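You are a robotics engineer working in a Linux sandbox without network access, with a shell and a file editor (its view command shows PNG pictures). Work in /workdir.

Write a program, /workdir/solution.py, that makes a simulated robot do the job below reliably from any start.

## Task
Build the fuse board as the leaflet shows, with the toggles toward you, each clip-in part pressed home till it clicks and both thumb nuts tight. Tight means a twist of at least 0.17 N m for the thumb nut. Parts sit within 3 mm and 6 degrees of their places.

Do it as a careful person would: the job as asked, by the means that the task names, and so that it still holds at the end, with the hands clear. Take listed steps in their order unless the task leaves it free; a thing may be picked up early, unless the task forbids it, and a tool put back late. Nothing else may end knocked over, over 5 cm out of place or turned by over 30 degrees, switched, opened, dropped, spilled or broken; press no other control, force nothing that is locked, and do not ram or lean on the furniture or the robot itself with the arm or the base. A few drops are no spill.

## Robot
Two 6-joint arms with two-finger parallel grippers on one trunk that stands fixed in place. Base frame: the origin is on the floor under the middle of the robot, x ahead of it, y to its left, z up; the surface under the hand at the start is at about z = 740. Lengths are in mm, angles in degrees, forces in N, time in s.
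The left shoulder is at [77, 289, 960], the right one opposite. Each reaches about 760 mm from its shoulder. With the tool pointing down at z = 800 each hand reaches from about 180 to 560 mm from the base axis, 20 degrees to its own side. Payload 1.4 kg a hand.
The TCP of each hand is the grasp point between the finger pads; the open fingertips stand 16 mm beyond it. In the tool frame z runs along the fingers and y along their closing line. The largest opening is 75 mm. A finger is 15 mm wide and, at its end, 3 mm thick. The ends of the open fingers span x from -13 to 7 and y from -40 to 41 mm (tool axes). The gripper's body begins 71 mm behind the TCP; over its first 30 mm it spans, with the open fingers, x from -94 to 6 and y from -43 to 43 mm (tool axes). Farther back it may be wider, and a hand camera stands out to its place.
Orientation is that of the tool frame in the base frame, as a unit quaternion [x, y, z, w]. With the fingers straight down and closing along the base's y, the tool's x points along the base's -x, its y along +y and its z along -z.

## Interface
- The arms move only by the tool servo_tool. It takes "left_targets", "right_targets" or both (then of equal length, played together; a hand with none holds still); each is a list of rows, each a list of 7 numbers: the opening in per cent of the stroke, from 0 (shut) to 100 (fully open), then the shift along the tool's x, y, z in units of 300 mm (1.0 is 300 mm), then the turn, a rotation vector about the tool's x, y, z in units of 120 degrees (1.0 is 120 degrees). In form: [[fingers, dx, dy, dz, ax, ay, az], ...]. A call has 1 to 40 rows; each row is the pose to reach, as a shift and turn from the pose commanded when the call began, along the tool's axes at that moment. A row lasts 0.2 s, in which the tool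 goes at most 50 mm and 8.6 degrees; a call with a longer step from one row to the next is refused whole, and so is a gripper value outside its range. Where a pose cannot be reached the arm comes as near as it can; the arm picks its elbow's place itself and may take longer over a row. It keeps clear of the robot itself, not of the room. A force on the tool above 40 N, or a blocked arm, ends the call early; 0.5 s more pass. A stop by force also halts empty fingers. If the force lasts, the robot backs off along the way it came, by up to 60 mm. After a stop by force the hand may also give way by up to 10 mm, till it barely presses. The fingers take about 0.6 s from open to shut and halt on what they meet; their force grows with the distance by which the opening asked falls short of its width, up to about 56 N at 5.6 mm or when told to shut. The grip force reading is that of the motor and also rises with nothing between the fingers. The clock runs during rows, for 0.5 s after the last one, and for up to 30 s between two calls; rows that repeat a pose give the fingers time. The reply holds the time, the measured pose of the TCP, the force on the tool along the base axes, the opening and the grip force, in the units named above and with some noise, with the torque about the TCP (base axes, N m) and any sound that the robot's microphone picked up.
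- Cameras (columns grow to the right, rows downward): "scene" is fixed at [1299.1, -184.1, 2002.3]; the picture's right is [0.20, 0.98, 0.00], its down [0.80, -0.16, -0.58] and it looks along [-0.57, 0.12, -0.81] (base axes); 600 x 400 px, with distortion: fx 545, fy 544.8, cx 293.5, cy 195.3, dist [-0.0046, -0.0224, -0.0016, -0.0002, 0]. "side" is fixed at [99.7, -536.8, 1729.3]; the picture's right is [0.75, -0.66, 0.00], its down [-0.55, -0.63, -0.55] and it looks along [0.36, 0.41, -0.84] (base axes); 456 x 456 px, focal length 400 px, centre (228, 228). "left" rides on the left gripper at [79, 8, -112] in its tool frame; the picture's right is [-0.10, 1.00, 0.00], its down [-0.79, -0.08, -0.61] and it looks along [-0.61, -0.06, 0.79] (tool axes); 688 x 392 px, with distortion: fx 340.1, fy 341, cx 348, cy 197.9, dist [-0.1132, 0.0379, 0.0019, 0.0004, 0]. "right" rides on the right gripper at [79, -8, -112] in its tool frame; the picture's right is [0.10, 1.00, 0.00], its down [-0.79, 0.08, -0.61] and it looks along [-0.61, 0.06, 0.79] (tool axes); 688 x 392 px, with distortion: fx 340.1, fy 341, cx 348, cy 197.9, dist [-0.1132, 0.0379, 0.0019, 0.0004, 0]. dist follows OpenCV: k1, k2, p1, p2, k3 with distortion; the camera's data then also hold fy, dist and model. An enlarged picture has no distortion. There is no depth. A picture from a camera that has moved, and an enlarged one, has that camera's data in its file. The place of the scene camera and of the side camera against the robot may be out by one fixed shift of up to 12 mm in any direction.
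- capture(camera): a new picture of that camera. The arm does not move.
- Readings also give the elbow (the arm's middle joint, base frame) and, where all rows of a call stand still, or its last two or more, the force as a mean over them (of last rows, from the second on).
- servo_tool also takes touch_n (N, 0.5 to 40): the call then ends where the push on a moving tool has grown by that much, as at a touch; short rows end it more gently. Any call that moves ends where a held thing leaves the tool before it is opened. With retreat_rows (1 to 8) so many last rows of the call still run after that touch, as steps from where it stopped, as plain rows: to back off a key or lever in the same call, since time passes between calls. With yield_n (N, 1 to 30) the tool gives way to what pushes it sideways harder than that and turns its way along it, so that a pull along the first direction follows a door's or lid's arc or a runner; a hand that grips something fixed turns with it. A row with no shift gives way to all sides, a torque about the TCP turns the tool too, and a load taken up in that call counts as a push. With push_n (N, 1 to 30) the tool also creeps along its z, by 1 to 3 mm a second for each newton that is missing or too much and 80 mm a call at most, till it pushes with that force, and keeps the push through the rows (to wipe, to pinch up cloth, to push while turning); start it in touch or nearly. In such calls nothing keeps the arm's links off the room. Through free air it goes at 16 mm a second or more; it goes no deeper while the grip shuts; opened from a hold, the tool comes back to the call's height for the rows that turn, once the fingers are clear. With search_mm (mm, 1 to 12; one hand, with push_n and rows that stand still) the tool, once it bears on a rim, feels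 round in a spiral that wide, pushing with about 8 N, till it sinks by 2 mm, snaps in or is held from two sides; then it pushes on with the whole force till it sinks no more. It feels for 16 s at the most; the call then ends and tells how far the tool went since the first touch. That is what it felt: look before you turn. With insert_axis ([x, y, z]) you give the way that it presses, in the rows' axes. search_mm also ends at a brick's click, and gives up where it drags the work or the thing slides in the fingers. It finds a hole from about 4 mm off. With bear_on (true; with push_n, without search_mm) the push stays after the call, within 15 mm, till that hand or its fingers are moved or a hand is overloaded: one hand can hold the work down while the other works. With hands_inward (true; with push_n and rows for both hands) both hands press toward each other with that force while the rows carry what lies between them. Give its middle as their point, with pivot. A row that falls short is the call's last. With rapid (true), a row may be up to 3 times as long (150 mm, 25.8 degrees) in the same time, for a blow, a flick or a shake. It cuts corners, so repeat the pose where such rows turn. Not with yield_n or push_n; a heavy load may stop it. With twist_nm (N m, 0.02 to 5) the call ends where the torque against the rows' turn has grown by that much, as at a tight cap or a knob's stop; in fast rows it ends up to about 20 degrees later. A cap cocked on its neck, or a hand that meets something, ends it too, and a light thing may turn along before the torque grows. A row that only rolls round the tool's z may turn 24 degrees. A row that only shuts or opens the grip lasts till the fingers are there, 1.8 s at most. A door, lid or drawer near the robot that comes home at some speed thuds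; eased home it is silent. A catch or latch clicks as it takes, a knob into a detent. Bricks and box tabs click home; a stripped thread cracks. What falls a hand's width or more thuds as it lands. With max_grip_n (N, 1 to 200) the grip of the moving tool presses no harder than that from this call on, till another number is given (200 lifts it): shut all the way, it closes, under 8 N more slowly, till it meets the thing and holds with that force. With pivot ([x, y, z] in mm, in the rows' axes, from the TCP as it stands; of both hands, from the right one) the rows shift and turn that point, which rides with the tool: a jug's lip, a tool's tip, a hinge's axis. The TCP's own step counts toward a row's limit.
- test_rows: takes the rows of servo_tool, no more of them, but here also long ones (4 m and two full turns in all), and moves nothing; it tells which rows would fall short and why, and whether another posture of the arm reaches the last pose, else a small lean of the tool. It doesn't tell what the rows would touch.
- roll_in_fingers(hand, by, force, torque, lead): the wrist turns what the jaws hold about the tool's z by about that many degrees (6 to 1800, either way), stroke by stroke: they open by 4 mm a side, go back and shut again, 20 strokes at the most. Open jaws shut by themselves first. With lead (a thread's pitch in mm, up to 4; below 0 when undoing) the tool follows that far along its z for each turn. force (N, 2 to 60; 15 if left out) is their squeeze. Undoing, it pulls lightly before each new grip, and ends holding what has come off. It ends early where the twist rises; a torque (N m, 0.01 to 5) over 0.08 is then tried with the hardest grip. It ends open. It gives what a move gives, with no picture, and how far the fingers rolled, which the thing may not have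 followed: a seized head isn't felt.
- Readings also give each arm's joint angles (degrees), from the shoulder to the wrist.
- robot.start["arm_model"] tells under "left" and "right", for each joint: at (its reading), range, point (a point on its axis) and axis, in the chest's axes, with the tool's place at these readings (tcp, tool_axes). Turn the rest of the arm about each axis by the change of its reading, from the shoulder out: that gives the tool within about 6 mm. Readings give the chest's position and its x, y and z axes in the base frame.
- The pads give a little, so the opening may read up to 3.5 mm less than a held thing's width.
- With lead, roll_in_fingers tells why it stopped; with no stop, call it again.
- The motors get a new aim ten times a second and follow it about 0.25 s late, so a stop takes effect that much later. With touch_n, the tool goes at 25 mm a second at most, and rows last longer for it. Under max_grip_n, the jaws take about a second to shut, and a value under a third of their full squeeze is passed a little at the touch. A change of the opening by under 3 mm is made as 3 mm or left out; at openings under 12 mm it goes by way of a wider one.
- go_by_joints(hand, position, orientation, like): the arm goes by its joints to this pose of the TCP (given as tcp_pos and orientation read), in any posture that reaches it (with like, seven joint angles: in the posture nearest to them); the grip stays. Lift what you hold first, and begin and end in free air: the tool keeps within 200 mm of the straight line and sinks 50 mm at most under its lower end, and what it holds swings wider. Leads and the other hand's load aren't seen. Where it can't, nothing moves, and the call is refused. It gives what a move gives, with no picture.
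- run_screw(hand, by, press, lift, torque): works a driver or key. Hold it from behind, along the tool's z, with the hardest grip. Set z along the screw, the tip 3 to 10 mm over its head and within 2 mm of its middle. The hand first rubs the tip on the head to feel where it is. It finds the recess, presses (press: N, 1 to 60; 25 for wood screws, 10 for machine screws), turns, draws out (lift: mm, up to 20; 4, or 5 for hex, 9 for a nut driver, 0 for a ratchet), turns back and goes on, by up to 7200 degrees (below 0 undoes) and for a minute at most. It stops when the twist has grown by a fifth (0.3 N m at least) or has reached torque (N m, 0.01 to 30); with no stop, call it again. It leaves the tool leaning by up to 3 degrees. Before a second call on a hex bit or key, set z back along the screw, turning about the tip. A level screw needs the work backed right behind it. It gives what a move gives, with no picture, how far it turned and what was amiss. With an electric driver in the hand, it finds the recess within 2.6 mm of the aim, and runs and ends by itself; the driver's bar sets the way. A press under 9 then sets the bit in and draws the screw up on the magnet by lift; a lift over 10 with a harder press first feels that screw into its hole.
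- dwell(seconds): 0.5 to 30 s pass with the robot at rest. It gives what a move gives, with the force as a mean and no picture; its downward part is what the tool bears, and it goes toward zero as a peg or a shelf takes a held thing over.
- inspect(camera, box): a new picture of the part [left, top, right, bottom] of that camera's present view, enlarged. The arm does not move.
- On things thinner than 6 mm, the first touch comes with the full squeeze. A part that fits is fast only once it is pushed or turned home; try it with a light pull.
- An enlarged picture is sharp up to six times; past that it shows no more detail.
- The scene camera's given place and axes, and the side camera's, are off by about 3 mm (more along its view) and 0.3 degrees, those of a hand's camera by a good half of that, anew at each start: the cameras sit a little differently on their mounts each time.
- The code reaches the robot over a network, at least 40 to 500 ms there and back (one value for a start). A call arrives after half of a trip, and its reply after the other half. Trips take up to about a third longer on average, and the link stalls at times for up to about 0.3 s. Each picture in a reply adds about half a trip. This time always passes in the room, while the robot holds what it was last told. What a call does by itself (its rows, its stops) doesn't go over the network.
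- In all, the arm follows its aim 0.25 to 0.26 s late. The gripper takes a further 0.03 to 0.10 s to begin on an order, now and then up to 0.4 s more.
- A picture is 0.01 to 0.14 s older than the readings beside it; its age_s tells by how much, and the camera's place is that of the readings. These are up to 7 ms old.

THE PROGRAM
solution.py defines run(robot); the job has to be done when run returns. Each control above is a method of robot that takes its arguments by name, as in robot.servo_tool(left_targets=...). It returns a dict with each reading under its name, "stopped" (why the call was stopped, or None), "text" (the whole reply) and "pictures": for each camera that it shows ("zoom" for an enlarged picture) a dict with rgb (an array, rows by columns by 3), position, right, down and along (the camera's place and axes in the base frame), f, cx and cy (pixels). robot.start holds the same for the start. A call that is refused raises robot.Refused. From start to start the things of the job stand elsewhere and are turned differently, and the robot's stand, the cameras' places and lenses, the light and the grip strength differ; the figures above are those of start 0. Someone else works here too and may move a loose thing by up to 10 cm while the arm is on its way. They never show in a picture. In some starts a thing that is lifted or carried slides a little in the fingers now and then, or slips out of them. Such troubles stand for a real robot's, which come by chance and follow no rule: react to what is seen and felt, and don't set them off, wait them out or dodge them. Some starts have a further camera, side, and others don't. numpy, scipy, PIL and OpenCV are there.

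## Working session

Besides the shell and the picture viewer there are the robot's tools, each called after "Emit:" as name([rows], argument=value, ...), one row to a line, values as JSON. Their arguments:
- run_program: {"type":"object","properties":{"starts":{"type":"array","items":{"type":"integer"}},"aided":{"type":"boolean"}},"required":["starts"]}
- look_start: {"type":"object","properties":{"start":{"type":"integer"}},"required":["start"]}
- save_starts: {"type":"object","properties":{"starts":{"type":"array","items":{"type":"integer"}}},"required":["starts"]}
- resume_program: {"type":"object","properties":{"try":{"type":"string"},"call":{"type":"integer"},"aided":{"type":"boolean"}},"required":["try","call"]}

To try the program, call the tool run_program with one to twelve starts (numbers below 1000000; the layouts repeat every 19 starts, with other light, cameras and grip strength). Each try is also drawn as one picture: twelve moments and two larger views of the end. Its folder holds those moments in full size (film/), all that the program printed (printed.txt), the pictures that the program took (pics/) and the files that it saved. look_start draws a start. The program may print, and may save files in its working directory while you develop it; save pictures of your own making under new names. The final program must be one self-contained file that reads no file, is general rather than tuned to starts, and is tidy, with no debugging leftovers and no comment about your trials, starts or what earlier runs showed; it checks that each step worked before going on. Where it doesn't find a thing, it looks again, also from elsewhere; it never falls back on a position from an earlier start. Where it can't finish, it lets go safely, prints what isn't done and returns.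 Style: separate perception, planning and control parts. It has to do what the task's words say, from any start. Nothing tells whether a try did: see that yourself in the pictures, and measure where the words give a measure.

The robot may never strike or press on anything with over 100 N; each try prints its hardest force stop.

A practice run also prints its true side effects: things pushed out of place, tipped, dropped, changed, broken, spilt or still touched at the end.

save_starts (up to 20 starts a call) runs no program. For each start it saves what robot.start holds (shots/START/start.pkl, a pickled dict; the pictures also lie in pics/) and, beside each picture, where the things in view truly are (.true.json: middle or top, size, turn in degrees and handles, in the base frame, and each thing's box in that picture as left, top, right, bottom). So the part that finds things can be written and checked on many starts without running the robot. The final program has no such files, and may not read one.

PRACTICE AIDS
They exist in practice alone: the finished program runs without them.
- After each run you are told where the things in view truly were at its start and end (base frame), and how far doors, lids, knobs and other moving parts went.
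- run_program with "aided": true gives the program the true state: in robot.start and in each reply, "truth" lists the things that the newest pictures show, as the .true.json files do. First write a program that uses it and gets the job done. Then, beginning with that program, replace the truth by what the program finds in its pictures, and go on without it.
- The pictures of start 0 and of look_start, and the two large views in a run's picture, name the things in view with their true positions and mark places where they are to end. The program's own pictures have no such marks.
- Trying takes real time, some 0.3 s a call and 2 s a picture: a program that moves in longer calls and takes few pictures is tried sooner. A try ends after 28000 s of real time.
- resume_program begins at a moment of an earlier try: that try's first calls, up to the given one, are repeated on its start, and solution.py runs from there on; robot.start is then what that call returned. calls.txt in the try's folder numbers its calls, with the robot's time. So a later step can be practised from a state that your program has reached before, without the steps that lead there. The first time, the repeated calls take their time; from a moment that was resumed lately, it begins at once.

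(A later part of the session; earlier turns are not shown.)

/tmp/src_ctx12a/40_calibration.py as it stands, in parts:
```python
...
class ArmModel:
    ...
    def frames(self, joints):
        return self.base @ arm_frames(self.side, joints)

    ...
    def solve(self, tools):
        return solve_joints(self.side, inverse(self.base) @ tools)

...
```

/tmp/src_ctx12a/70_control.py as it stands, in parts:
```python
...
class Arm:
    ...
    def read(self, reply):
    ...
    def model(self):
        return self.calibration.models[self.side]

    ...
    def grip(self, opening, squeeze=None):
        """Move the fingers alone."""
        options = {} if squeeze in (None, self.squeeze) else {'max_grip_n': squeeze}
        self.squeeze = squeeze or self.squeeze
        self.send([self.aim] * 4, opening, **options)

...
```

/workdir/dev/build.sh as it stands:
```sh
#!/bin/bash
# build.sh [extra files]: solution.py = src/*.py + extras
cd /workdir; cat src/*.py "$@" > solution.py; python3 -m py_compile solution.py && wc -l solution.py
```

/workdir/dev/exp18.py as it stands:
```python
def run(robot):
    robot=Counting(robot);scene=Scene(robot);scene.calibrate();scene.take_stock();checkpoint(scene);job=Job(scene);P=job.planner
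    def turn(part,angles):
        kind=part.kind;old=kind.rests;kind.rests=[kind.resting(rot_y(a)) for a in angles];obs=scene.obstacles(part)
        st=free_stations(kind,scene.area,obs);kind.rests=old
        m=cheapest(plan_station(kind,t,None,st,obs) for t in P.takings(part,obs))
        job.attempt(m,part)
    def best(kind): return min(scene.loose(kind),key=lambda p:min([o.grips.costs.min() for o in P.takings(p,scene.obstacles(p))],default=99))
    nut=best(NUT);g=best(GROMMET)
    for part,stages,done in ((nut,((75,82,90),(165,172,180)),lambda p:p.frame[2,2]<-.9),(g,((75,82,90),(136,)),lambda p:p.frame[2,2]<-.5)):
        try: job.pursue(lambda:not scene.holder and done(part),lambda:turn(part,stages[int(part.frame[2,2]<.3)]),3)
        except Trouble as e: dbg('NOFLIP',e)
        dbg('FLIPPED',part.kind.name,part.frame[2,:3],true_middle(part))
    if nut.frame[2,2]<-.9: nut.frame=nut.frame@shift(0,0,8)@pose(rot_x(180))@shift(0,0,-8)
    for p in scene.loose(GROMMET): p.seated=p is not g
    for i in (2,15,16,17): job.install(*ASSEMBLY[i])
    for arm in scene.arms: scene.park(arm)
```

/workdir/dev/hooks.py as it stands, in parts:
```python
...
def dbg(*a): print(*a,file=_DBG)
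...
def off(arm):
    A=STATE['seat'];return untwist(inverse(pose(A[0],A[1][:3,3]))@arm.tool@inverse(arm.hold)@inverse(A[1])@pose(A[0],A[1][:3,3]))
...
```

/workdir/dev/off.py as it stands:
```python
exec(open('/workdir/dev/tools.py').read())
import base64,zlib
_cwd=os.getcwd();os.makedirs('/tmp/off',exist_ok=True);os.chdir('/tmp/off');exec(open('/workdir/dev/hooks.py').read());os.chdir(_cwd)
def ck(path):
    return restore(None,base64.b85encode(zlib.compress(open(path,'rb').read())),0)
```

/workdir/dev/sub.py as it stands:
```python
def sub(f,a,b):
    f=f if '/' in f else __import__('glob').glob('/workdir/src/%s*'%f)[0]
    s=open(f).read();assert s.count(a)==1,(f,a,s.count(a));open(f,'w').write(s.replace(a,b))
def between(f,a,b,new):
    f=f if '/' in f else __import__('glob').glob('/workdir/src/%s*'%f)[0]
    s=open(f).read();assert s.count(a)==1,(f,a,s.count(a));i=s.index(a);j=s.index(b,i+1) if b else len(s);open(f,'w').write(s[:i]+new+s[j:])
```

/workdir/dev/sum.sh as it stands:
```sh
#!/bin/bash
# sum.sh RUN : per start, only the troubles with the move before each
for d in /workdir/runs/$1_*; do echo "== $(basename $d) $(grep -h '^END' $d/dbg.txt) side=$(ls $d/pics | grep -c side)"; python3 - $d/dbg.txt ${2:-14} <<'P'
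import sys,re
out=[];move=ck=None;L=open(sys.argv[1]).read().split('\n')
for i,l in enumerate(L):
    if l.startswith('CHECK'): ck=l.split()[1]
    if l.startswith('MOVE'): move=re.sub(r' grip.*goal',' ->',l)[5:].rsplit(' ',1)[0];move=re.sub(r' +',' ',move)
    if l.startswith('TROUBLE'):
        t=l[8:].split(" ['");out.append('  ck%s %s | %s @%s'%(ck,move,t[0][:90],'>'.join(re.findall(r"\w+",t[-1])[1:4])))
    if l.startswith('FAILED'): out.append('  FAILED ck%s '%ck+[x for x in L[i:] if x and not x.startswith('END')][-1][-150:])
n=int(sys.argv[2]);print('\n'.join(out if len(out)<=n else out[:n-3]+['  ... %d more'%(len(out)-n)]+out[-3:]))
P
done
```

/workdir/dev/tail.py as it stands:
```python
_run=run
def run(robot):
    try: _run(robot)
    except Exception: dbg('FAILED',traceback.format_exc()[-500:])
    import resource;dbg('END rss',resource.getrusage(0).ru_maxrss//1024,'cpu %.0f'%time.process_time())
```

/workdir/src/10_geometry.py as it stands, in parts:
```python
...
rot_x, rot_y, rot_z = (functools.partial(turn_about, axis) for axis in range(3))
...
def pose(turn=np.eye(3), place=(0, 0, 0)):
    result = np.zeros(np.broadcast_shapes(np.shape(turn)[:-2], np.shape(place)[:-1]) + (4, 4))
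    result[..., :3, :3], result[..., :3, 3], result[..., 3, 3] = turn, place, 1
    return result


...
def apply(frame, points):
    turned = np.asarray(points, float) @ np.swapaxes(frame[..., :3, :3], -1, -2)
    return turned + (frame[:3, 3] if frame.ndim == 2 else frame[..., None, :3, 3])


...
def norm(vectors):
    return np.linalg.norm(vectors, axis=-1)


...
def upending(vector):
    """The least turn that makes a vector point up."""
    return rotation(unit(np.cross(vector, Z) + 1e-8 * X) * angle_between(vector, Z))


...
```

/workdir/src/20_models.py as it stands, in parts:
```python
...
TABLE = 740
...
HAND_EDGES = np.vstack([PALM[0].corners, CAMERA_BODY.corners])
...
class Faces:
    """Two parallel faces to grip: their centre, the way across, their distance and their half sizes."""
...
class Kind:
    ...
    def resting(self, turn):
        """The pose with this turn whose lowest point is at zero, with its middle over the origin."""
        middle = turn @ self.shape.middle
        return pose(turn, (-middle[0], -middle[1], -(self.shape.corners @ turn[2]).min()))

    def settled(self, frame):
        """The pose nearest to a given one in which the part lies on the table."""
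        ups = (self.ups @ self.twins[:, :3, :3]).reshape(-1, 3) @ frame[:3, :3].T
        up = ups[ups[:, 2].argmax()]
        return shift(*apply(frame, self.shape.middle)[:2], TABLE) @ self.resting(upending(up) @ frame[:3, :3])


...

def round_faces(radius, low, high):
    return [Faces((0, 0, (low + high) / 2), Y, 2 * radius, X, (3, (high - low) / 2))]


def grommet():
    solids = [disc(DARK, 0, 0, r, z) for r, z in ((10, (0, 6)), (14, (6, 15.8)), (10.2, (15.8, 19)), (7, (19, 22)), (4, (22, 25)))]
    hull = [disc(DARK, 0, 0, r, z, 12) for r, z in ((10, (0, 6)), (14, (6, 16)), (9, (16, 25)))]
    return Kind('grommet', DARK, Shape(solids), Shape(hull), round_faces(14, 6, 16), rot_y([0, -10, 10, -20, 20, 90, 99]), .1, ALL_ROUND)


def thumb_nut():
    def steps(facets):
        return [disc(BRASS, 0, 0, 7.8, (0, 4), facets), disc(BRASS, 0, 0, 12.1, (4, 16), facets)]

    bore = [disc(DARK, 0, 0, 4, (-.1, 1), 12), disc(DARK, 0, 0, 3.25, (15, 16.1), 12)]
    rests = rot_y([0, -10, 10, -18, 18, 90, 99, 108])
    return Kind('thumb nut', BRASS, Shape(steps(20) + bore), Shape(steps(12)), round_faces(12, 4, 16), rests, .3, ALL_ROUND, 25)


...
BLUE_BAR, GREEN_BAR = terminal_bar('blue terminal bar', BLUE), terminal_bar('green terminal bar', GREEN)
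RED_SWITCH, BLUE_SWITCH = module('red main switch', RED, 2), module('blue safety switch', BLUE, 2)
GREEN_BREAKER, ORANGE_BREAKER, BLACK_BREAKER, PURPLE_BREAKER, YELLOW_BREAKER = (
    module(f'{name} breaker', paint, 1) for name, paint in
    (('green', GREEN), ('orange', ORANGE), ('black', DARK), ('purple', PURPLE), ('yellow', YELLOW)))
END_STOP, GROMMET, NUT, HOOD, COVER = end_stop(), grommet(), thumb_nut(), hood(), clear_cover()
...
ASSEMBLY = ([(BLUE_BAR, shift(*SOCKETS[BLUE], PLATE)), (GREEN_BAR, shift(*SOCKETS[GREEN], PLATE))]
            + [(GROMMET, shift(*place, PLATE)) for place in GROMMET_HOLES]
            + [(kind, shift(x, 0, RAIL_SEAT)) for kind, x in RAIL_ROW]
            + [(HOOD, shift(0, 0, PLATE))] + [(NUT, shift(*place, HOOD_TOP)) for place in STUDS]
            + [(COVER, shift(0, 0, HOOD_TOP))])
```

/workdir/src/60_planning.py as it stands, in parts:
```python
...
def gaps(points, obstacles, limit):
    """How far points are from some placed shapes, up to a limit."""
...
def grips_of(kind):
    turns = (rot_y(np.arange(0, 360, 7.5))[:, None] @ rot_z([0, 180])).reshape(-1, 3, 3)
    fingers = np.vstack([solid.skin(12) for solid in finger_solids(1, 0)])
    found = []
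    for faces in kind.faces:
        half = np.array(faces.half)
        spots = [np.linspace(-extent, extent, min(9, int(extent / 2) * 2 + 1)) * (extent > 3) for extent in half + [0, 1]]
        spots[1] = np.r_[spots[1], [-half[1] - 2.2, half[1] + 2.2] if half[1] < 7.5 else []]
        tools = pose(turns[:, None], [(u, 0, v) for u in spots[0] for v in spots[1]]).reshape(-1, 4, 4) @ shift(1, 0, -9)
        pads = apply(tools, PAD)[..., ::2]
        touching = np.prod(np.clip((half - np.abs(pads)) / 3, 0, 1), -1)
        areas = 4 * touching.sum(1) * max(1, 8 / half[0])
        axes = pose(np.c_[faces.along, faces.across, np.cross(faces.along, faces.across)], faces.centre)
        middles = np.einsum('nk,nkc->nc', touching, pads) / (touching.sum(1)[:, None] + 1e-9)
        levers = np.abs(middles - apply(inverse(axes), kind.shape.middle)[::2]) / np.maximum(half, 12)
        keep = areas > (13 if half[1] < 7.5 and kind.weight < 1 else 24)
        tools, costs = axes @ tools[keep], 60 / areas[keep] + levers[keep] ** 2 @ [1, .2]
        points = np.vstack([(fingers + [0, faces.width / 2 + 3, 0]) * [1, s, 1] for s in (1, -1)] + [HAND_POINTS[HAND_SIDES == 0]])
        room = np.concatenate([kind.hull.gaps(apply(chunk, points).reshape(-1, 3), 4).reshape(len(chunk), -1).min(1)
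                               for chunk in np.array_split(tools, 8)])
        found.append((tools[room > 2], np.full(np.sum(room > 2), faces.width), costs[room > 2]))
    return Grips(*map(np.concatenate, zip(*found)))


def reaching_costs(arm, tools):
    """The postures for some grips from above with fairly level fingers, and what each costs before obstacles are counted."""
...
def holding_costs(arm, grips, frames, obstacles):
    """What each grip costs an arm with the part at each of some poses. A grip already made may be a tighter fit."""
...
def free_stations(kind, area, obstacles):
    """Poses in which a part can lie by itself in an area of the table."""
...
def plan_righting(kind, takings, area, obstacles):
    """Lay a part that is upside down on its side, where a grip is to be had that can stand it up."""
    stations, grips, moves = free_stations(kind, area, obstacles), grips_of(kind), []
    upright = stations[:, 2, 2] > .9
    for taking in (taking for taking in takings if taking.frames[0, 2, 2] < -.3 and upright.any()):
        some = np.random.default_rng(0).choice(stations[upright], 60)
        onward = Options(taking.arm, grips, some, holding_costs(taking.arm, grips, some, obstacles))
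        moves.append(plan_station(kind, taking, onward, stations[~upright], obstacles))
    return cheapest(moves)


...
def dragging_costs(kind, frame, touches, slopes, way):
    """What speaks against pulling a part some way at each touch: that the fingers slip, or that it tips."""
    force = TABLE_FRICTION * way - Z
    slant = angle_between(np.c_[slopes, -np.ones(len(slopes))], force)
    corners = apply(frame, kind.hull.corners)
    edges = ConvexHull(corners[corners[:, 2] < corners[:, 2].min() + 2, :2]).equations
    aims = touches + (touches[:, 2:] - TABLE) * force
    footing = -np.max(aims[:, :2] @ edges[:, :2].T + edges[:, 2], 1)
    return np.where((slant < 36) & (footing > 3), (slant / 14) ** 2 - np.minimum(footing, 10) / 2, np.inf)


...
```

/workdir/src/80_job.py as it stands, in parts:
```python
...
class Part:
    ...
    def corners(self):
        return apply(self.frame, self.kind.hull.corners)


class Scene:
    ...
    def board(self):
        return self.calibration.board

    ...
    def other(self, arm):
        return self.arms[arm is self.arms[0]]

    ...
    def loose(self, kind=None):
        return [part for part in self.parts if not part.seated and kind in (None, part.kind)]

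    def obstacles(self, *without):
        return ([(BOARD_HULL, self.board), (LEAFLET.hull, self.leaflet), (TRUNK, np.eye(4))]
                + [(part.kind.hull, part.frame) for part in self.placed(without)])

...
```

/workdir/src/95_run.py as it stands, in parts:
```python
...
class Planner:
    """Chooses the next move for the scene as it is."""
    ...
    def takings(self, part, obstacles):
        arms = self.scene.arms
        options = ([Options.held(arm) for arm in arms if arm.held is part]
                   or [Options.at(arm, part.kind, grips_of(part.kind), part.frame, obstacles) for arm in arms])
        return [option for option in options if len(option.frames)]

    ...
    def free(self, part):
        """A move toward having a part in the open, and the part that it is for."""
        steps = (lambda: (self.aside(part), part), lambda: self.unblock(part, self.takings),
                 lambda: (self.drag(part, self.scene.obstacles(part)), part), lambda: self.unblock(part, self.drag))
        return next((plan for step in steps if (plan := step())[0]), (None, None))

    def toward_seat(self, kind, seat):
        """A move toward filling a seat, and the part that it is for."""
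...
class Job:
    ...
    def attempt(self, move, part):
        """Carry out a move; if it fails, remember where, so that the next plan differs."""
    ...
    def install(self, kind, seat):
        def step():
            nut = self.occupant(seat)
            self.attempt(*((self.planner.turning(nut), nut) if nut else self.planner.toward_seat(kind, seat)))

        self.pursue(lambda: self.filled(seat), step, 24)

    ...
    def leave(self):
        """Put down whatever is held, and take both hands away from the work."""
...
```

Emit:
run_program(starts=[193,194,1,8], aided=true)

```text
start 193: the program ran to its end; ended at 3464 s after 1816 calls; force stops 0; side effects: none; picture: runs/058_start193/film.png
truly, at the start (base frame, mm): fuse board hood middle [667.0, 325.0, 772.0], turned -90.0 degrees; red toggle main switch middle [776.0, -394.0, 758.0], turned 87.0 degrees; blue toggle safety switch middle [343.0, -337.0, 758.0], turned 36.0 degrees; green toggle breaker middle [466.0, -349.0, 776.0], turned -111.0 degrees; orange toggle breaker middle [546.0, -256.0, 776.0], turned -98.0 degrees; black toggle breaker middle [569.0, -346.0, 776.0], turned -85.0 degrees; black toggle breaker middle [670.0, -294.0, 776.0], turned -96.0 degrees; purple toggle breaker middle [426.0, -254.0, 776.0], turned -88.0 degrees; yellow toggle breaker middle [671.0, -418.0, 776.0], turned -59.0 degrees; end stop middle [407.0, -187.0, 745.0], turned 137.0 degrees; end stop middle [338.0, -80.0, 745.0], turned -32.0 degrees; blue terminal bar middle [558.0, -191.0, 747.0], turned 41.0 degrees; green terminal bar middle [351.0, -438.0, 747.0], turned -12.0 degrees; cable grommet middle [328.0, 17.0, 752.0], turned 27.0 degrees; cable grommet middle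 [374.0, 121.0, 752.0], turned -37.0 degrees; cable grommet middle [696.0, 119.0, 752.0], turned -158.0 degrees
truly, at the end (base frame, mm): fuse board hood middle [535.0, 1.0, 789.0], turned -90.0 degrees; red toggle main switch middle [776.0, -394.0, 758.0], turned 87.0 degrees; blue toggle safety switch middle [343.0, -337.0, 758.0], turned 36.0 degrees; green toggle breaker middle [466.0, -349.0, 776.0], turned -111.0 degrees; orange toggle breaker middle [546.0, -256.0, 776.0], turned -98.0 degrees; black toggle breaker middle [569.0, -346.0, 776.0], turned -85.0 degrees; black toggle breaker middle [670.0, -294.0, 776.0], turned -96.0 degrees; purple toggle breaker middle [426.0, -254.0, 776.0], turned -88.0 degrees; yellow toggle breaker middle [671.0, -418.0, 776.0], turned -59.0 degrees; end stop middle [407.0, -187.0, 745.0], turned 137.0 degrees; end stop middle [338.0, -80.0, 745.0], turned -32.0 degrees; blue terminal bar middle [558.0, -191.0, 747.0], turned 41.0 degrees; green terminal bar middle [351.0, -438.0, 747.0], turned -12.0 degrees; cable grommet middle [328.0, 17.0, 752.0], turned 27.0 degrees; cable grommet middle [603.0, 60.0, 770.0], turned -171.0 degrees; cable grommet middle [696.0, 119.0, 752.0], turned -158.0 degrees

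start 194: the program ran to its end; ended at 487 s after 259 calls; force stops 0; side effects: fuse hood is still touched; picture: runs/058_start194/film.png
truly, at the start (base frame, mm): fuse board hood middle [749.0, 315.0, 772.0], turned 33.0 degrees; red toggle main switch middle [641.0, -168.0, 758.0], turned 17.0 degrees; blue toggle safety switch middle [656.0, -294.0, 776.0], turned -61.0 degrees; green toggle breaker middle [370.0, -322.0, 776.0], turned -86.0 degrees; orange toggle breaker middle [518.0, -306.0, 776.0], turned -87.0 degrees; black toggle breaker middle [460.0, -485.0, 776.0], turned -95.0 degrees; black toggle breaker middle [491.0, -410.0, 776.0], turned -60.0 degrees; purple toggle breaker middle [481.0, -348.0, 776.0], turned -90.0 degrees; yellow toggle breaker middle [724.0, -485.0, 776.0], turned -123.0 degrees; end stop middle [318.0, -55.0, 745.0], turned 178.0 degrees; end stop middle [624.0, -52.0, 745.0], turned 48.0 degrees; blue terminal bar middle [296.0, -142.0, 747.0], turned -12.0 degrees; green terminal bar middle [316.0, -429.0, 747.0], turned -92.0 degrees; cable grommet middle [289.0, 126.0, 752.0], turned -5.0 degrees; cable grommet middle [516.0, 171.0, 752.0], turned 49.0 degrees; cable grommet middle [444.0, 123.0, 752.0], turned -22.0 degrees
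truly, at the end (base frame, mm): fuse board hood middle [494.0, -49.0, 874.0], turned -89.0 degrees; red toggle main switch middle [642.0, -168.0, 758.0], turned 16.0 degrees; blue toggle safety switch middle [656.0, -294.0, 776.0], turned -61.0 degrees; green toggle breaker middle [370.0, -322.0, 776.0], turned -86.0 degrees; orange toggle breaker middle [518.0, -306.0, 776.0], turned -87.0 degrees; black toggle breaker middle [460.0, -485.0, 776.0], turned -95.0 degrees; black toggle breaker middle [491.0, -410.0, 776.0], turned -60.0 degrees; purple toggle breaker middle [481.0, -348.0, 776.0], turned -90.0 degrees; yellow toggle breaker middle [724.0, -485.0, 776.0], turned -123.0 degrees; end stop middle [318.0, -55.0, 745.0], turned 178.0 degrees; end stop middle [624.0, -52.0, 745.0], turned 48.0 degrees; blue terminal bar middle [296.0, -142.0, 747.0], turned -12.0 degrees; green terminal bar middle [316.0, -429.0, 747.0], turned -92.0 degrees; cable grommet middle [289.0, 126.0, 752.0], turned -5.0 degrees; cable grommet middle [516.0, 171.0, 752.0], turned 49.0 degrees; cable grommet middle [553.0, 10.0, 770.0], turned 30.0 degrees

start 1: the program ran to its end; ended at 3897 s after 1781 calls; force stops 0; side effects: none; picture: runs/058_start1/film.png
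truly, at the start (base frame, mm): fuse board hood middle [686.0, 352.0, 772.0], turned -112.0 degrees; red toggle main switch middle [397.0, -534.0, 758.0], turned 87.0 degrees; blue toggle safety switch middle [514.0, -577.0, 758.0], turned -135.0 degrees; green toggle breaker middle [477.0, -399.0, 776.0], turned -72.0 degrees; orange toggle breaker middle [572.0, -317.0, 776.0], turned -119.0 degrees; black toggle breaker middle [426.0, -461.0, 776.0], turned -100.0 degrees; black toggle breaker middle [610.0, -412.0, 776.0], turned -111.0 degrees; purple toggle breaker middle [440.0, -245.0, 776.0], turned -107.0 degrees; yellow toggle breaker middle [632.0, -518.0, 776.0], turned -55.0 degrees; end stop middle [636.0, -240.0, 745.0], turned -54.0 degrees; end stop middle [622.0, -26.0, 745.0], turned 179.0 degrees; blue terminal bar middle [299.0, -307.0, 747.0], turned -153.0 degrees; green terminal bar middle [379.0, -340.0, 747.0], turned -96.0 degrees; cable grommet middle [338.0, 10.0, 752.0], turned -111.0 degrees; cable grommet middle [525.0, 131.0, 752.0], turned -124.0 degrees; cable grommet middle [306.0, 328.0, 752.0], turned 102.0 degrees
truly, at the end (base frame, mm): fuse board hood middle [486.0, -51.0, 789.0], turned 90.0 degrees; red toggle main switch middle [397.0, -534.0, 758.0], turned 87.0 degrees; blue toggle safety switch middle [514.0, -577.0, 758.0], turned -135.0 degrees; green toggle breaker middle [477.0, -399.0, 776.0], turned -72.0 degrees; orange toggle breaker middle [572.0, -317.0, 776.0], turned -119.0 degrees; black toggle breaker middle [426.0, -461.0, 776.0], turned -100.0 degrees; black toggle breaker middle [610.0, -412.0, 776.0], turned -111.0 degrees; purple toggle breaker middle [440.0, -245.0, 776.0], turned -107.0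 degrees; yellow toggle breaker middle [632.0, -518.0, 776.0], turned -55.0 degrees; end stop middle [636.0, -240.0, 745.0], turned -54.0 degrees; end stop middle [622.0, -26.0, 745.0], turned 179.0 degrees; blue terminal bar middle [299.0, -307.0, 747.0], turned -153.0 degrees; green terminal bar middle [379.0, -340.0, 747.0], turned -96.0 degrees; cable grommet middle [338.0, 10.0, 752.0], turned -111.0 degrees; cable grommet middle [525.0, 131.0, 752.0], turned -124.0 degrees; cable grommet middle [553.0, 10.0, 770.0], turned 23.0 degrees

start 8: the program ran to its end; ended at 4229 s after 1880 calls; force stops 0; side effects: none; picture: runs/058_start8/film.png
truly, at the start (base frame, mm): fuse board hood middle [652.0, 327.0, 772.0], turned -1.0 degrees; red toggle main switch middle [465.0, -506.0, 758.0], turned 31.0 degrees; blue toggle safety switch middle [665.0, -64.0, 758.0], turned -51.0 degrees; green toggle breaker middle [396.0, -361.0, 776.0], turned -75.0 degrees; orange toggle breaker middle [449.0, -265.0, 776.0], turned -91.0 degrees; black toggle breaker middle [409.0, -417.0, 776.0], turned -83.0 degrees; black toggle breaker middle [542.0, -411.0, 776.0], turned -89.0 degrees; purple toggle breaker middle [582.0, -184.0, 776.0], turned -71.0 degrees; yellow toggle breaker middle [637.0, -457.0, 776.0], turned -95.0 degrees; end stop middle [311.0, -130.0, 745.0], turned 28.0 degrees; end stop middle [658.0, 78.0, 745.0], turned -82.0 degrees; blue terminal bar middle [677.0, -180.0, 747.0], turned 64.0 degrees; green terminal bar middle [534.0, -293.0, 747.0], turned -92.0 degrees; cable grommet middle [275.0, 441.0, 752.0], turned 49.0 degrees; cable grommet middle [235.0, 382.0, 752.0], turned 122.0 degrees; cable grommet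 middle [374.0, 366.0, 752.0], turned -137.0 degrees
truly, at the end (base frame, mm): fuse board hood middle [486.0, 0.0, 789.0], turned -90.0 degrees; red toggle main switch middle [465.0, -506.0, 758.0], turned 31.0 degrees; blue toggle safety switch middle [665.0, -64.0, 758.0], turned -51.0 degrees; green toggle breaker middle [396.0, -361.0, 776.0], turned -75.0 degrees; orange toggle breaker middle [449.0, -265.0, 776.0], turned -91.0 degrees; black toggle breaker middle [409.0, -417.0, 776.0], turned -83.0 degrees; black toggle breaker middle [542.0, -411.0, 776.0], turned -89.0 degrees; purple toggle breaker middle [582.0, -184.0, 776.0], turned -71.0 degrees; yellow toggle breaker middle [637.0, -457.0, 776.0], turned -95.0 degrees; end stop middle [311.0, -130.0, 745.0], turned 28.0 degrees; end stop middle [658.0, 78.0, 745.0], turned -82.0 degrees; blue terminal bar middle [677.0, -180.0, 747.0], turned 64.0 degrees; green terminal bar middle [534.0, -293.0, 747.0], turned -92.0 degrees; cable grommet middle [275.0, 441.0, 752.0], turned 49.0 degrees; cable grommet middle [235.0, 382.0, 752.0], turned 122.0 degrees; cable grommet middle [553.0, 60.0, 770.0], turned -160.0 degrees
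```

```bash
cd /workdir; dev/sum.sh 058 16; grep -h "FLIP" runs/058_*/dbg.txt; tail -12 runs/058_start194/dbg.txt | cut -c1-200
```

```text
== 058_start1 END rss 412 cpu 660 side=2
  ck246 hood left seat 4.0 at [686. 352.] -> [485.9 -49.9 756.9] | the hood did not go down @attempt>carry_out>lay_on
  ck470 thumb nut left set down 6.5 at [451. 430.] -> [456.9 433.6 752.1] | the thumb nut has slipped from the fingers @attempt>carry_out>take
  ck680 thumb nut left set down 6.6 at [379. 429.] -> [388. 429.6 752.1] | the thumb nut has slipped from the fingers @attempt>carry_out>set_down
  ck834 thumb nut left set down 6.6 at [309. 359.] -> [314. 366.6 752.1] | the thumb nut has slipped from the fingers @attempt>carry_out>take
  ck981 thumb nut left set down 6.5 at [309. 428.] -> [306. 436.6 752.1] | the thumb nut has slipped from the fingers @attempt>carry_out>take
  ck1324 thumb nut left set down 6.6 at [379. 359.] -> [314. 422.7 752.1] | the thumb nut has slipped from the fingers @attempt>carry_out>take
  FAILED ck1384 <run_path>.Trouble: it took too many moves
== 058_start193 END rss 392 cpu 497 side=2
  ck140 grommet left set down 13.0 at [343. 375.] -> [350.1 376.5 743.4] | the grommet is not where it was @attempt>carry_out>take
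  ck258 hood left seat 1.9 at [577. 323.] -> [534.6 0.5 756.9] | the hood did not go down @attempt>carry_out>lay_on
  ck289 hood left seat 4.3 at [548. 8.] -> [534.6 0.5 756.9] | the hood did not go down @attempt>carry_out>lay_on
  ck330 hood left seat 4.4 at [489. 346.] -> [534.6 0.5 756.9] | the hood did not go down @attempt>carry_out>lay_on
  ck363 hood left seat 5.9 at [531. -6.] -> [534.6 0.5 756.9] | the hood did not go down @attempt>carry_out>lay_on
  ck611 thumb nut left set down 6.7 at [307. 271.] -> [302.8 266. 752.1] | the thumb nut has slipped from the fingers @attempt>carry_out>take
  FAILED ck1638 <run_path>.Trouble: it took too many moves
== 058_start194 END rss 382 cpu 72 side=2
  ck193 hood left seat 3.9 at [748. 315.] -> [483.7 -50.1 757. ] | the hood did not go down @attempt>carry_out>lay_on
  ck227 hood left seat 5.7 at [492. -53.] -> [483.7 -50.1 757. ] | the hood did not go down @attempt>carry_out>lay_on
  FAILED ck259   _maxoutside  0
== 058_start8 END rss 384 cpu 524 side=2
  ck187 hood left seat 2.6 at [651. 327.] -> [483.5 -0.4 757. ] | the hood did not go down @attempt>carry_out>lay_on
  ck212 hood left seat 4.5 at [481. -4.] -> [483.5 -0.4 757. ] | the hood did not go down @attempt>carry_out>lay_on
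  ck258 hood left seat 3.8 at [576. 271.] -> [483.5 -0.4 757. ] | the hood did not go down @attempt>carry_out>lay_on
  ck299 hood left seat 5.6 at [491. -3.] -> [483.5 -0.4 757. ] | the hood did not go down @attempt>carry_out>lay_on
  FAILED ck564 <run_path>.Trouble: it took too many moves
NOFLIP no way to move a part was found
FLIPPED thumb nut [-1.  -0.1 -0. ] None
FLIPPED grommet [-0.7 -0.1 -0.7] TRUE-est [-1.9 -0.8  0.5] tilt 136 yaw 94.0
NOFLIP no way to move a part was found
FLIPPED thumb nut [-1.  -0.1 -0. ] None
FLIPPED grommet [-0.7 -0.1 -0.7] TRUE-est [ 0.8 -0.   0.4] tilt 136 yaw 73.0
NOFLIP no way to move a part was found
FLIPPED thumb nut [-1.  -0.1 -0. ] None
NOFLIP no way to move a part was found
FLIPPED grommet [-1.  -0.1 -0. ] TRUE-est [-0.2  0.4  0.1] tilt 92 yaw 92.0
NOFLIP no way to move a part was found
FLIPPED thumb nut [-1.  -0.1 -0. ] None
NOFLIP no way to move a part was found
FLIPPED grommet [-1.  -0.1 -0. ] TRUE-est [1.  0.7 0.1] tilt 92 yaw -56.0
FAILED ^^^^^^^^^^^^^^^^^^^^^^^^^^^^^^^^^^^^^
  File "scipy/spatial/_qhull.pyx", line 2492, in scipy.spatial._qhull.ConvexHull.__init__
  File "scipy/spatial/_qhull.pyx", line 356, in scipy.spatial._qhull._Qhull.__init__
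scipy.spatial._qhull.QhullError: QH6214 qhull input error: not enough points(1) to construct initial simplex (need 3)

While executing:  | qhull i Qt
Options selected for Qhull 2020.2.r 2020/08/31:
  run-id 272368495  incidence  Qtriangulate  _pre-merge  _zero-centrum
  _maxoutside  0


END rss 382 cpu 72
```

```bash
cd /workdir; grep -h "^MOVE thumb" runs/058_start8/dbg.txt | head -5 | cut -c1-190;  cat > /tmp/q.py <<'E'
exec(open('/workdir/dev/off.py').read())
import time
f=sorted(glob.glob('runs/058_start8/ck*.pkl'),key=lambda f:int(f.split('ck')[-1][:-4]))[-1];print(f)
scene=ck(f);P=Planner(scene);seat=scene.board@ASSEMBLY[17][1];kind=NUT
for part in scene.loose(NUT):
    print(part.middle,part.frame[2,:3]);obs=scene.obstacles(part);T=P.takings(part,obs);st=free_stations(kind,scene.area,obs)
    for t in T:
        up=st[st[:,2,2]>.9];c=reaching_costs(t.arm,up[:,None]@t.grips.tools)[1];print(t.arm.name,len(t.frames),'reach ok',np.isfinite(c).any(1).sum(),'of',len(up))
        ok=np.isfinite(c).any(1);h=holding_costs(t.arm,t.grips,up[ok][::10],obs);print('hold ok',np.isfinite(h).any(1).sum(),len(h),h.min())
        print(sorted({round(np.degrees(np.arctan2(g[0,2],-g[2,2]))) for g in t.grips.tools}))
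g=grips_of(NUT);print(len(g.costs));print([(a,np.round(g.tools[i,:3,3]+9*g.tools[i,:3,2]-g.tools[i,:3,0],1).tolist()[2]) for i,a in enumerate([round(np.degrees(np.arctan2(t[0,2],-t[2,2]))) for t in g.tools]) if a==60])
E
python3 /tmp/q.py
```

```text
MOVE thumb nut left set down 8.6 at [461. 208.] grip [-7.1  0.  20.3] [ 0.7  0.  -0.7] [-0.7  0.  -0.7] 24 goal [302.3 269.1 750.7] 43s
MOVE thumb nut left seat 3.3 at [478. 458.] grip [-0.2  0.  21.4] [ 0.1  0.  -1. ] [1.  0.  0.1] 24 goal [419.4 111.6 807. ] 13s
MOVE thumb nut left screw down 4.0 at [419. 112.] grip [ 0.2  0.  21.4] [-0.1  0.  -1. ] [-1.   0.   0.1] 24 goal [419.4 111.6 807. ] 8s
MOVE thumb nut left set down 6.6 at [311. 268.] grip [-9.   0.   4.3] [1. 0. 0.] [ 0.  0. -1.] 24 goal [337.  269.1 752.1] 8s
MOVE thumb nut left set down 6.6 at [345. 267.] grip [-9.   0.   4.3] [1. 0. 0.] [ 0.  0. -1.] 24 goal [338.1 265.1 752.1] 6s
runs/058_start8/ck564.pkl
[311.2 267.8 752. ] [-1.  -0.1 -0. ]
left 216 reach ok 0 of 960Traceback (most recent call last):
  File "/tmp/q.py", line 9, in <module>
    ok=np.isfinite(c).any(1);h=holding_costs(t.arm,t.grips,up[ok][::10],obs);print('hold ok',np.isfinite(h).any(1).sum(),len(h),h.min())
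                                                                                                                                ~~~~~^^
    return umr_minimum(a, axis, None, out, keepdims, initial, where)
ValueError: zero-size array to reduction operation minimum which has no identity
```

```bash
cd /workdir; sed -i 's/ok=np.isfinite(c).any(1);h=.*/pass/' /tmp/q.py; cat >> /tmp/q.py <<'E'
print(np.round(st[:8,2,:3],2),st[:8,2,3]);print(HAND_EDGES)
E
python3 /tmp/q.py
```

```text
runs/058_start8/ck564.pkl
[311.2 267.8 752. ] [-1.  -0.1 -0. ]
left 216 reach ok 0 of 960
[-97, -90, -82, -75, 75, 83, 90, 98]
2592
[(60, 3.0), (60, 5.3), (60, 7.7), (60, 10.0), (60, 12.3), (60, 14.7), (60, 17.0), (60, 1.8), (60, 18.2), (60, 3.0), (60, 5.3), (60, 7.7), (60, 10.0), (60, 12.3), (60, 14.7), (60, 17.0), (60, 1.8), (60, 18.2), (60, 3.0), (60, 5.3), (60, 7.7), (60, 10.0), (60, 12.3), (60, 14.7), (60, 17.0), (60, 1.8), (60, 18.2), (60, 3.0), (60, 5.3), (60, 7.7), (60, 10.0), (60, 12.3), (60, 14.7), (60, 17.0), (60, 1.8), (60, 18.2), (60, 3.0), (60, 5.3), (60, 7.7), (60, 10.0), (60, 12.3), (60, 14.7), (60, 17.0), (60, 1.8), (60, 18.2), (60, 3.0), (60, 5.3), (60, 7.7), (60, 10.0), (60, 12.3), (60, 14.7), (60, 17.0), (60, 1.8), (60, 18.2)]
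[[ 0.   0.   1. ]
 [ 0.2  0.   1. ]
 [-0.2  0.   1. ]
 [ 0.3  0.   0.9]
 [-0.3  0.   0.9]
 [-1.   0.   0. ]
 [-1.   0.  -0.2]
 [-0.9  0.  -0.3]] [740.1 741.4 741.4 742.4 742.4 752.1 754.5 756.5]
[[ -94.  -46.  -92.]
 [   8.  -46.  -92.]
 [   8.   46.  -92.]
 [ -94.   46.  -92.]
 [ -94.  -46.  -62.]
 [   8.  -46.  -62.]
 [   8.   46.  -62.]
 [ -94.   46.  -62.]
 [  70.  -21. -133.]
 [  98.  -21. -133.]
 [  98.   21. -133.]
 [  70.   21. -133.]
 [  70.  -21. -104.]
 [  98.  -21. -104.]
 [  98.   21. -104.]
 [  70.   21. -104.]]
```

```bash
cd /workdir; cat > /tmp/e.py <<'E'
exec(open('dev/sub.py').read())
sub('20',"        found = []\n        for up in ups[stable]","        if self.round:\n            ups = np.c_[norm(ups[:, :2]), 0 * heights, ups[:, 2]]\n        found = []\n        for up in ups[stable]")
sub('60','"""Lay a part that is upside down on its side, where','"""Lay a part that is not upright on its side, where')
sub('60',"taking.frames[0, 2, 2] < -.3 and upright.any()","taking.frames[0, 2, 2] < .9 and upright.any()")
sub('60',"    edges = ConvexHull(corners[corners[:, 2] < corners[:, 2].min() + 2, :2]).equations","    edges = ConvexHull(corners[corners[:, 2] < np.sort(corners[:, 2])[3] + 2, :2], qhull_options='QJ').equations")
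sub('95',"""        return next((plan for step in steps if""","""        return next((plan for step in steps[:1 if self.scene.holder else None] if""")
E
python3 /tmp/e.py; dev/build.sh; cat > dev/chain.py <<'E'
exec(open('/workdir/dev/off.py').read())
import time
def lean(T): return np.degrees(np.arccos(-T[2,2]))*np.sign(-T[2,0])
cases=[(k,u) for k in (NUT,GROMMET,END_STOP,BLACK_BREAKER,RED_SWITCH,BLUE_BAR,COVER) for u in k.ups if u[2]<.9]
if len(sys.argv)<2: print([(i,k.name,np.round(u,1).tolist()) for i,(k,u) in enumerate(cases)])
cks={}
for l in open('runs/057_start190/dbg.txt'):
    if l.startswith('CHECK'): c=l.split()[1]
    if l.startswith('STEP'): cks[int(l.split()[1])]=c
for seed in eval(sys.argv[1]) if len(sys.argv)>1 else ():
    kind,up=cases[seed%100];rnd=np.random.default_rng(seed);i=[i for i,(k,s) in enumerate(ASSEMBLY) if k is kind][-1];seat=ASSEMBLY[i][1]
    scene=ck('runs/057_start190/ck%s.pkl'%cks[i]);P=Planner(scene);scene.parts=[p for p in scene.parts if p.seated or p.kind is not kind]
    while True:
        xy=rnd.uniform((250,-450),(620,450));F=pose(rot_z(rnd.uniform(0,360)),(*xy,TABLE))@kind.resting(upending(up))
        if gaps(apply(F,kind.skin),scene.obstacles(),30).min()>12: break
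    part=Part(kind,F);scene.parts.append(part);out=[];t=time.time()
    for k in range(5):
        m,p=P.toward_seat(kind,seat)
        if not m: out.append('NONE!!');break
        out.append('%s%s %s %.0f t%.0f %.0f/%.0f'%('' if p is part else '(other)',m.arm.name[0],m.action[:4],m.cost,np.degrees(np.arccos(m.goal[2,2])),lean(m.start@m.grip.tools),lean(m.goal@m.grip.tools)))
        if m.action=='seat': break
        for a in scene.arms: a.held=None
        if m.action=='hand over':
            a=scene.other(m.arm);a.held,a.hold,a.width=p,m.second_grip.tools,m.second_grip.widths-1;a.motors=a.model.solve(m.goal@a.hold)
        p.frame=p.kind.settled(m.goal) if m.action=='set down' else m.goal
    else: out.append('LOOP!!')
    print(seed,kind.name[:9],np.round(up,1).tolist(),xy.round().astype(int).tolist(),' | '.join(out),'%.0fs'%(time.time()-t),flush=True)
E
python3 dev/chain.py
```

```text
2837 solution.py
[(0, 'thumb nut', [0.0, 0.0, -1.0]), (1, 'thumb nut', [1.0, 0.0, -0.0]), (2, 'grommet', [0.7, 0.0, -0.7]), (3, 'grommet', [0.0, 0.0, -1.0]), (4, 'grommet', [1.0, 0.0, -0.0]), (5, 'grommet', [0.8, 0.0, 0.5]), (6, 'end stop', [-1.0, -0.0, -0.0]), (7, 'end stop', [-0.0, -0.0, -1.0]), (8, 'end stop', [-0.0, 1.0, -0.0]), (9, 'black breaker', [-1.0, 0.0, -0.0]), (10, 'black breaker', [1.0, 0.0, -0.0]), (11, 'black breaker', [0.0, -0.2, -1.0]), (12, 'black breaker', [-0.0, 0.8, -0.7]), (13, 'black breaker', [0.0, -0.7, -0.7]), (14, 'black breaker', [0.0, 0.4, -0.9]), (15, 'black breaker', [0.0, 1.0, -0.0]), (16, 'black breaker', [-0.0, -1.0, -0.0]), (17, 'red main switch', [1.0, 0.0, -0.0]), (18, 'red main switch', [-1.0, 0.0, 0.0]), (19, 'red main switch', [-0.0, -0.2, -1.0]), (20, 'red main switch', [-0.0, 0.8, -0.7]), (21, 'red main switch', [0.0, -0.7, -0.7]), (22, 'red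 main switch', [0.0, 1.0, -0.0]), (23, 'red main switch', [0.0, 0.4, -0.9]), (24, 'red main switch', [-0.0, -1.0, -0.0]), (25, 'blue terminal bar', [-0.0, 1.0, -0.0]), (26, 'blue terminal bar', [-0.0, -0.0, -1.0]), (27, 'blue terminal bar', [0.0, 0.3, -0.9]), (28, 'blue terminal bar', [1.0, -0.0, -0.0]), (29, 'clear cover', [-0.0, 1.0, -0.0]), (30, 'clear cover', [1.0, -0.0, -0.0])]
```

```bash
cd /workdir; export OMP_NUM_THREADS=1 OPENBLAS_NUM_THREADS=1; (timeout 560 python3 dev/chain.py "[0,100,200,1,101,201,2,102,3,5,6,7,107,8,108,29,30]" > /tmp/h1 2>&1 &) ; timeout 560 python3 dev/chain.py "[11,12,13,14,15,16,19,20,22,26,27,28,126]" > /tmp/h2 2>&1; sleep 5; cat /tmp/h1 /tmp/h2
```

```text
0 thumb nut [0.0, 0.0, -1.0] [486, -207] r set  14 t99 45/-36 | r seat 7 t0 -38/52 12s
100 thumb nut [0.0, 0.0, -1.0] [266, 426] l set  15 t99 -38/44 | r seat 7 t0 -38/52 13s
200 thumb nut [0.0, 0.0, -1.0] [316, 66] r set  14 t99 45/-36 | r seat 7 t0 -38/52 15s
1 thumb nut [1.0, 0.0, -0.0] [439, 405] l set  30 t90 -0/-0 | l set  8 t10 -30/50 | r seat 4 t0 23/22 15s
101 thumb nut [1.0, 0.0, -0.0] [469, -185] r set  12 t90 -0/-0 | r seat 7 t0 -38/52 11s
11 black bre [0.0, -0.2, -1.0] [298, -1] l hand 7 t82 -11/81 | r seat 3 t0 -58/37 6s
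12 black bre [-0.0, 0.8, -0.7] [343, 402] l hand 7 t66 11/76 | r seat 3 t0 -64/-15 3s
13 black bre [0.0, -0.7, -0.7] [347, -381] r hand 8 t70 -12/52 | l seat 4 t0 -63/30 3s
14 black bre [0.0, 0.4, -0.9] [593, 228] NONE!! 11s
15 black bre [0.0, 1.0, -0.0] [267, 64] r set  6 t0 -38/53 | r seat 4 t0 -7/-7 7s
16 black bre [-0.0, -1.0, -0.0] [574, 319] l set  7 t0 53/-38 | r seat 4 t0 -7/-7 6s
19 red main  [-0.0, -0.2, -1.0] [272, -171] r hand 5 t76 -26/67 | l seat 1 t0 -60/15 5s
20 red main  [-0.0, 0.8, -0.7] [287, 438] l hand 7 t61 4/-67 | r seat 3 t0 88/30 3s
22 red main  [0.0, 1.0, -0.0] [565, 303] l hand 7 t49 -7/-59 | r seat 3 t0 70/30 4s
26 blue term [-0.0, -0.0, -1.0] [485, -298] r hand 7 t91 15/-78 | l seat 1 t0 90/0 3s
27 blue term [0.0, 0.3, -0.9] [370, 388] l hand 11 t84 -21/89 | r seat 2 t0 -75/7 3s
28 blue term [1.0, -0.0, -0.0] [565, 346] l hand 8 t38 23/-54 | r seat 2 t0 -31/7 3s
126 blue term [-0.0, -0.0, -1.0] [612, -339] r hand 8 t91 30/-60 | l seat 1 t0 89/0 2s
```

```bash
cd /workdir; sleep 120; tail -n +6 /tmp/h1; cat > /tmp/q.py <<'E'
import sys;sys.argv=['x','[14]'];exec(open('/workdir/dev/chain.py').read())
obs=scene.obstacles(part);T=P.takings(part,obs);print([(t.arm.name,len(t.frames),t.grips.costs.min()) for t in T]);print(F[:3,:3].round(2))
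E
python3 /tmp/q.py
```

```text
201 thumb nut [1.0, 0.0, -0.0] [617, 33] NONE!! 12s
2 grommet [0.7, 0.0, -0.7] [347, -181] l set  7 t90 40/-8 | l set  8 t10 45/-35 | r seat 5 t0 22/22 22s
102 grommet [0.7, 0.0, -0.7] [309, 77] l set  7 t90 25/-23 | l set  8 t10 45/-35 | r seat 5 t0 22/22 21s
3 grommet [0.0, 0.0, -1.0] [282, -237] l set  8 t99 45/-36 | l set  8 t10 45/-35 | r seat 5 t0 22/22 22s
5 grommet [0.8, 0.0, 0.5] [548, 277] l set  10 t20 11/48 | r seat 5 t0 23/22 7s
6 end stop [-1.0, -0.0, -0.0] [389, 439] l set  11 t90 38/38 | r seat 6 t0 -38/52 4s
7 end stop [-0.0, -0.0, -1.0] [333, -180] r set  11 t90 52/-38 | r seat 6 t0 -38/52 4s
107 end stop [-0.0, -0.0, -1.0] [404, 441] l set  8 t90 52/-38 | l set  8 t0 -38/52 | r seat 3 t0 -8/-7 13s
8 end stop [-0.0, 1.0, -0.0] [371, 439] NONE!! 20s
108 end stop [-0.0, 1.0, -0.0] [380, -234] r set  6 t0 -37/53 | r seat 3 t0 -8/-7 6s
14 black bre [0.0, 0.4, -0.9] [593, 228] NONE!! 14s
[]
[[ 1.  -0.1 -0.1]
 [-0.1 -0.9 -0.4]
 [ 0.   0.4 -0.9]]
```

```bash
cd /workdir; tail -n 2 /tmp/h1; cat > /tmp/e.py <<'E'
exec(open('dev/sub.py').read())
sub('20',"""def round_faces(radius, low, high):
    return [Faces((0, 0, (low + high) / 2), Y, 2 * radius, X, (3, (high - low) / 2))]""","""def round_faces(radius, low, high, length):
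    return [Faces((0, 0, (low + high) / 2), Y, 2 * radius, X, (3, (high - low) / 2)), Faces((0, 0, length / 2), Z, length, X, (3, 3))]""")
sub('20',"round_faces(14, 6, 16)","round_faces(14, 6, 16, 25)")
sub('20',"round_faces(12, 4, 16)","round_faces(12, 4, 16, 16)")
sub('dev/exp18.py',"        job.attempt(m,part)\n","        job.attempt(m or plan_righting(kind,P.takings(part,obs),scene.area,obs),part)\n")
sub('dev/exp18.py',"((75,82,90),(165,172,180))","((75,82,90),(160,170,180))")
sub('dev/exp18.py',"    for i in (2,15,16,17): job.install(*ASSEMBLY[i])\n","    old=Job.pursue;Job.pursue=lambda s,d,st,p: old(s,d,st,min(p,3))\n    for i in (16,17,2):\n        try: job.install(*ASSEMBLY[i])\n        except Trouble as e: dbg('GAVEUP',e);job.leave()\n")
E
python3 /tmp/e.py; dev/build.sh; OMP_NUM_THREADS=1 python3 dev/chain.py "[201]"; echo "VERB=0" > dev/blob.py; dev/build.sh dev/hooks.py dev/exp18.py dev/blob.py dev/tail.py
```

```text
29 clear cov [-0.0, 1.0, -0.0] [348, -334] l drag 31 t90 65/65 | l drag 31 t90 55/55 | l drag 28 t90 -30/-30 | NONE!! 28s
30 clear cov [1.0, -0.0, -0.0] [337, -64] l seat 5 t0 -38/53 1s
2837 solution.py
201 thumb nut [1.0, 0.0, -0.0] [617, 33] NONE!! 12s
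2970 solution.py
```

Emit:
run_program(starts=[8,1], aided=true)

```text
start 8: the program ran to its end; ended at 1545 s after 598 calls; force stops 0; side effects: none; picture: runs/059_start8/film.png
truly, at the start (base frame, mm): fuse board hood middle [652.0, 327.0, 772.0], turned -1.0 degrees; red toggle main switch middle [465.0, -506.0, 758.0], turned 31.0 degrees; blue toggle safety switch middle [665.0, -64.0, 758.0], turned -51.0 degrees; green toggle breaker middle [396.0, -361.0, 776.0], turned -75.0 degrees; orange toggle breaker middle [449.0, -265.0, 776.0], turned -91.0 degrees; black toggle breaker middle [409.0, -417.0, 776.0], turned -83.0 degrees; black toggle breaker middle [542.0, -411.0, 776.0], turned -89.0 degrees; purple toggle breaker middle [582.0, -184.0, 776.0], turned -71.0 degrees; yellow toggle breaker middle [637.0, -457.0, 776.0], turned -95.0 degrees; end stop middle [311.0, -130.0, 745.0], turned 28.0 degrees; end stop middle [658.0, 78.0, 745.0], turned -82.0 degrees; blue terminal bar middle [677.0, -180.0, 747.0], turned 64.0 degrees; green terminal bar middle [534.0, -293.0, 747.0], turned -92.0 degrees; cable grommet middle [275.0, 441.0, 752.0], turned 49.0 degrees; cable grommet middle [235.0, 382.0, 752.0], turned 122.0 degrees; cable grommet middle [374.0, 366.0, 752.0], turned -137.0 degrees
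truly, at the end (base frame, mm): fuse board hood middle [652.0, 327.0, 772.0], turned -1.0 degrees; red toggle main switch middle [465.0, -506.0, 758.0], turned 31.0 degrees; blue toggle safety switch middle [665.0, -64.0, 758.0], turned -51.0 degrees; green toggle breaker middle [396.0, -361.0, 776.0], turned -75.0 degrees; orange toggle breaker middle [449.0, -265.0, 776.0], turned -91.0 degrees; black toggle breaker middle [409.0, -417.0, 776.0], turned -83.0 degrees; black toggle breaker middle [542.0, -411.0, 776.0], turned -89.0 degrees; purple toggle breaker middle [582.0, -184.0, 776.0], turned -71.0 degrees; yellow toggle breaker middle [637.0, -457.0, 776.0], turned -95.0 degrees; end stop middle [311.0, -130.0, 745.0], turned 28.0 degrees; end stop middle [658.0, 78.0, 745.0], turned -82.0 degrees; blue terminal bar middle [677.0, -180.0, 747.0], turned 64.0 degrees; green terminal bar middle [534.0, -293.0, 747.0], turned -92.0 degrees; cable grommet middle [275.0, 441.0, 752.0], turned 49.0 degrees; cable grommet middle [235.0, 382.0, 752.0], turned 122.0 degrees; cable grommet middle [553.0, 60.0, 770.0], turned 109.0 degrees

start 1: the program ran to its end; ended at 1280 s after 557 calls; force stops 0; side effects: none; picture: runs/059_start1/film.png
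truly, at the start (base frame, mm): fuse board hood middle [686.0, 352.0, 772.0], turned -112.0 degrees; red toggle main switch middle [397.0, -534.0, 758.0], turned 87.0 degrees; blue toggle safety switch middle [514.0, -577.0, 758.0], turned -135.0 degrees; green toggle breaker middle [477.0, -399.0, 776.0], turned -72.0 degrees; orange toggle breaker middle [572.0, -317.0, 776.0], turned -119.0 degrees; black toggle breaker middle [426.0, -461.0, 776.0], turned -100.0 degrees; black toggle breaker middle [610.0, -412.0, 776.0], turned -111.0 degrees; purple toggle breaker middle [440.0, -245.0, 776.0], turned -107.0 degrees; yellow toggle breaker middle [632.0, -518.0, 776.0], turned -55.0 degrees; end stop middle [636.0, -240.0, 745.0], turned -54.0 degrees; end stop middle [622.0, -26.0, 745.0], turned 179.0 degrees; blue terminal bar middle [299.0, -307.0, 747.0], turned -153.0 degrees; green terminal bar middle [379.0, -340.0, 747.0], turned -96.0 degrees; cable grommet middle [338.0, 10.0, 752.0], turned -111.0 degrees; cable grommet middle [525.0, 131.0, 752.0], turned -124.0 degrees; cable grommet middle [306.0, 328.0, 752.0], turned 102.0 degrees
truly, at the end (base frame, mm): fuse board hood middle [686.0, 352.0, 772.0], turned -112.0 degrees; red toggle main switch middle [397.0, -534.0, 758.0], turned 87.0 degrees; blue toggle safety switch middle [514.0, -577.0, 758.0], turned -135.0 degrees; green toggle breaker middle [477.0, -399.0, 776.0], turned -72.0 degrees; orange toggle breaker middle [572.0, -317.0, 776.0], turned -119.0 degrees; black toggle breaker middle [426.0, -461.0, 776.0], turned -100.0 degrees; black toggle breaker middle [610.0, -412.0, 776.0], turned -111.0 degrees; purple toggle breaker middle [440.0, -245.0, 776.0], turned -107.0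 degrees; yellow toggle breaker middle [632.0, -518.0, 776.0], turned -55.0 degrees; end stop middle [636.0, -240.0, 745.0], turned -54.0 degrees; end stop middle [622.0, -26.0, 745.0], turned 179.0 degrees; blue terminal bar middle [299.0, -307.0, 747.0], turned -153.0 degrees; green terminal bar middle [379.0, -340.0, 747.0], turned -96.0 degrees; cable grommet middle [338.0, 10.0, 752.0], turned -111.0 degrees; cable grommet middle [525.0, 131.0, 752.0], turned -124.0 degrees; cable grommet middle [553.0, 10.0, 770.0], turned -173.0 degrees
```

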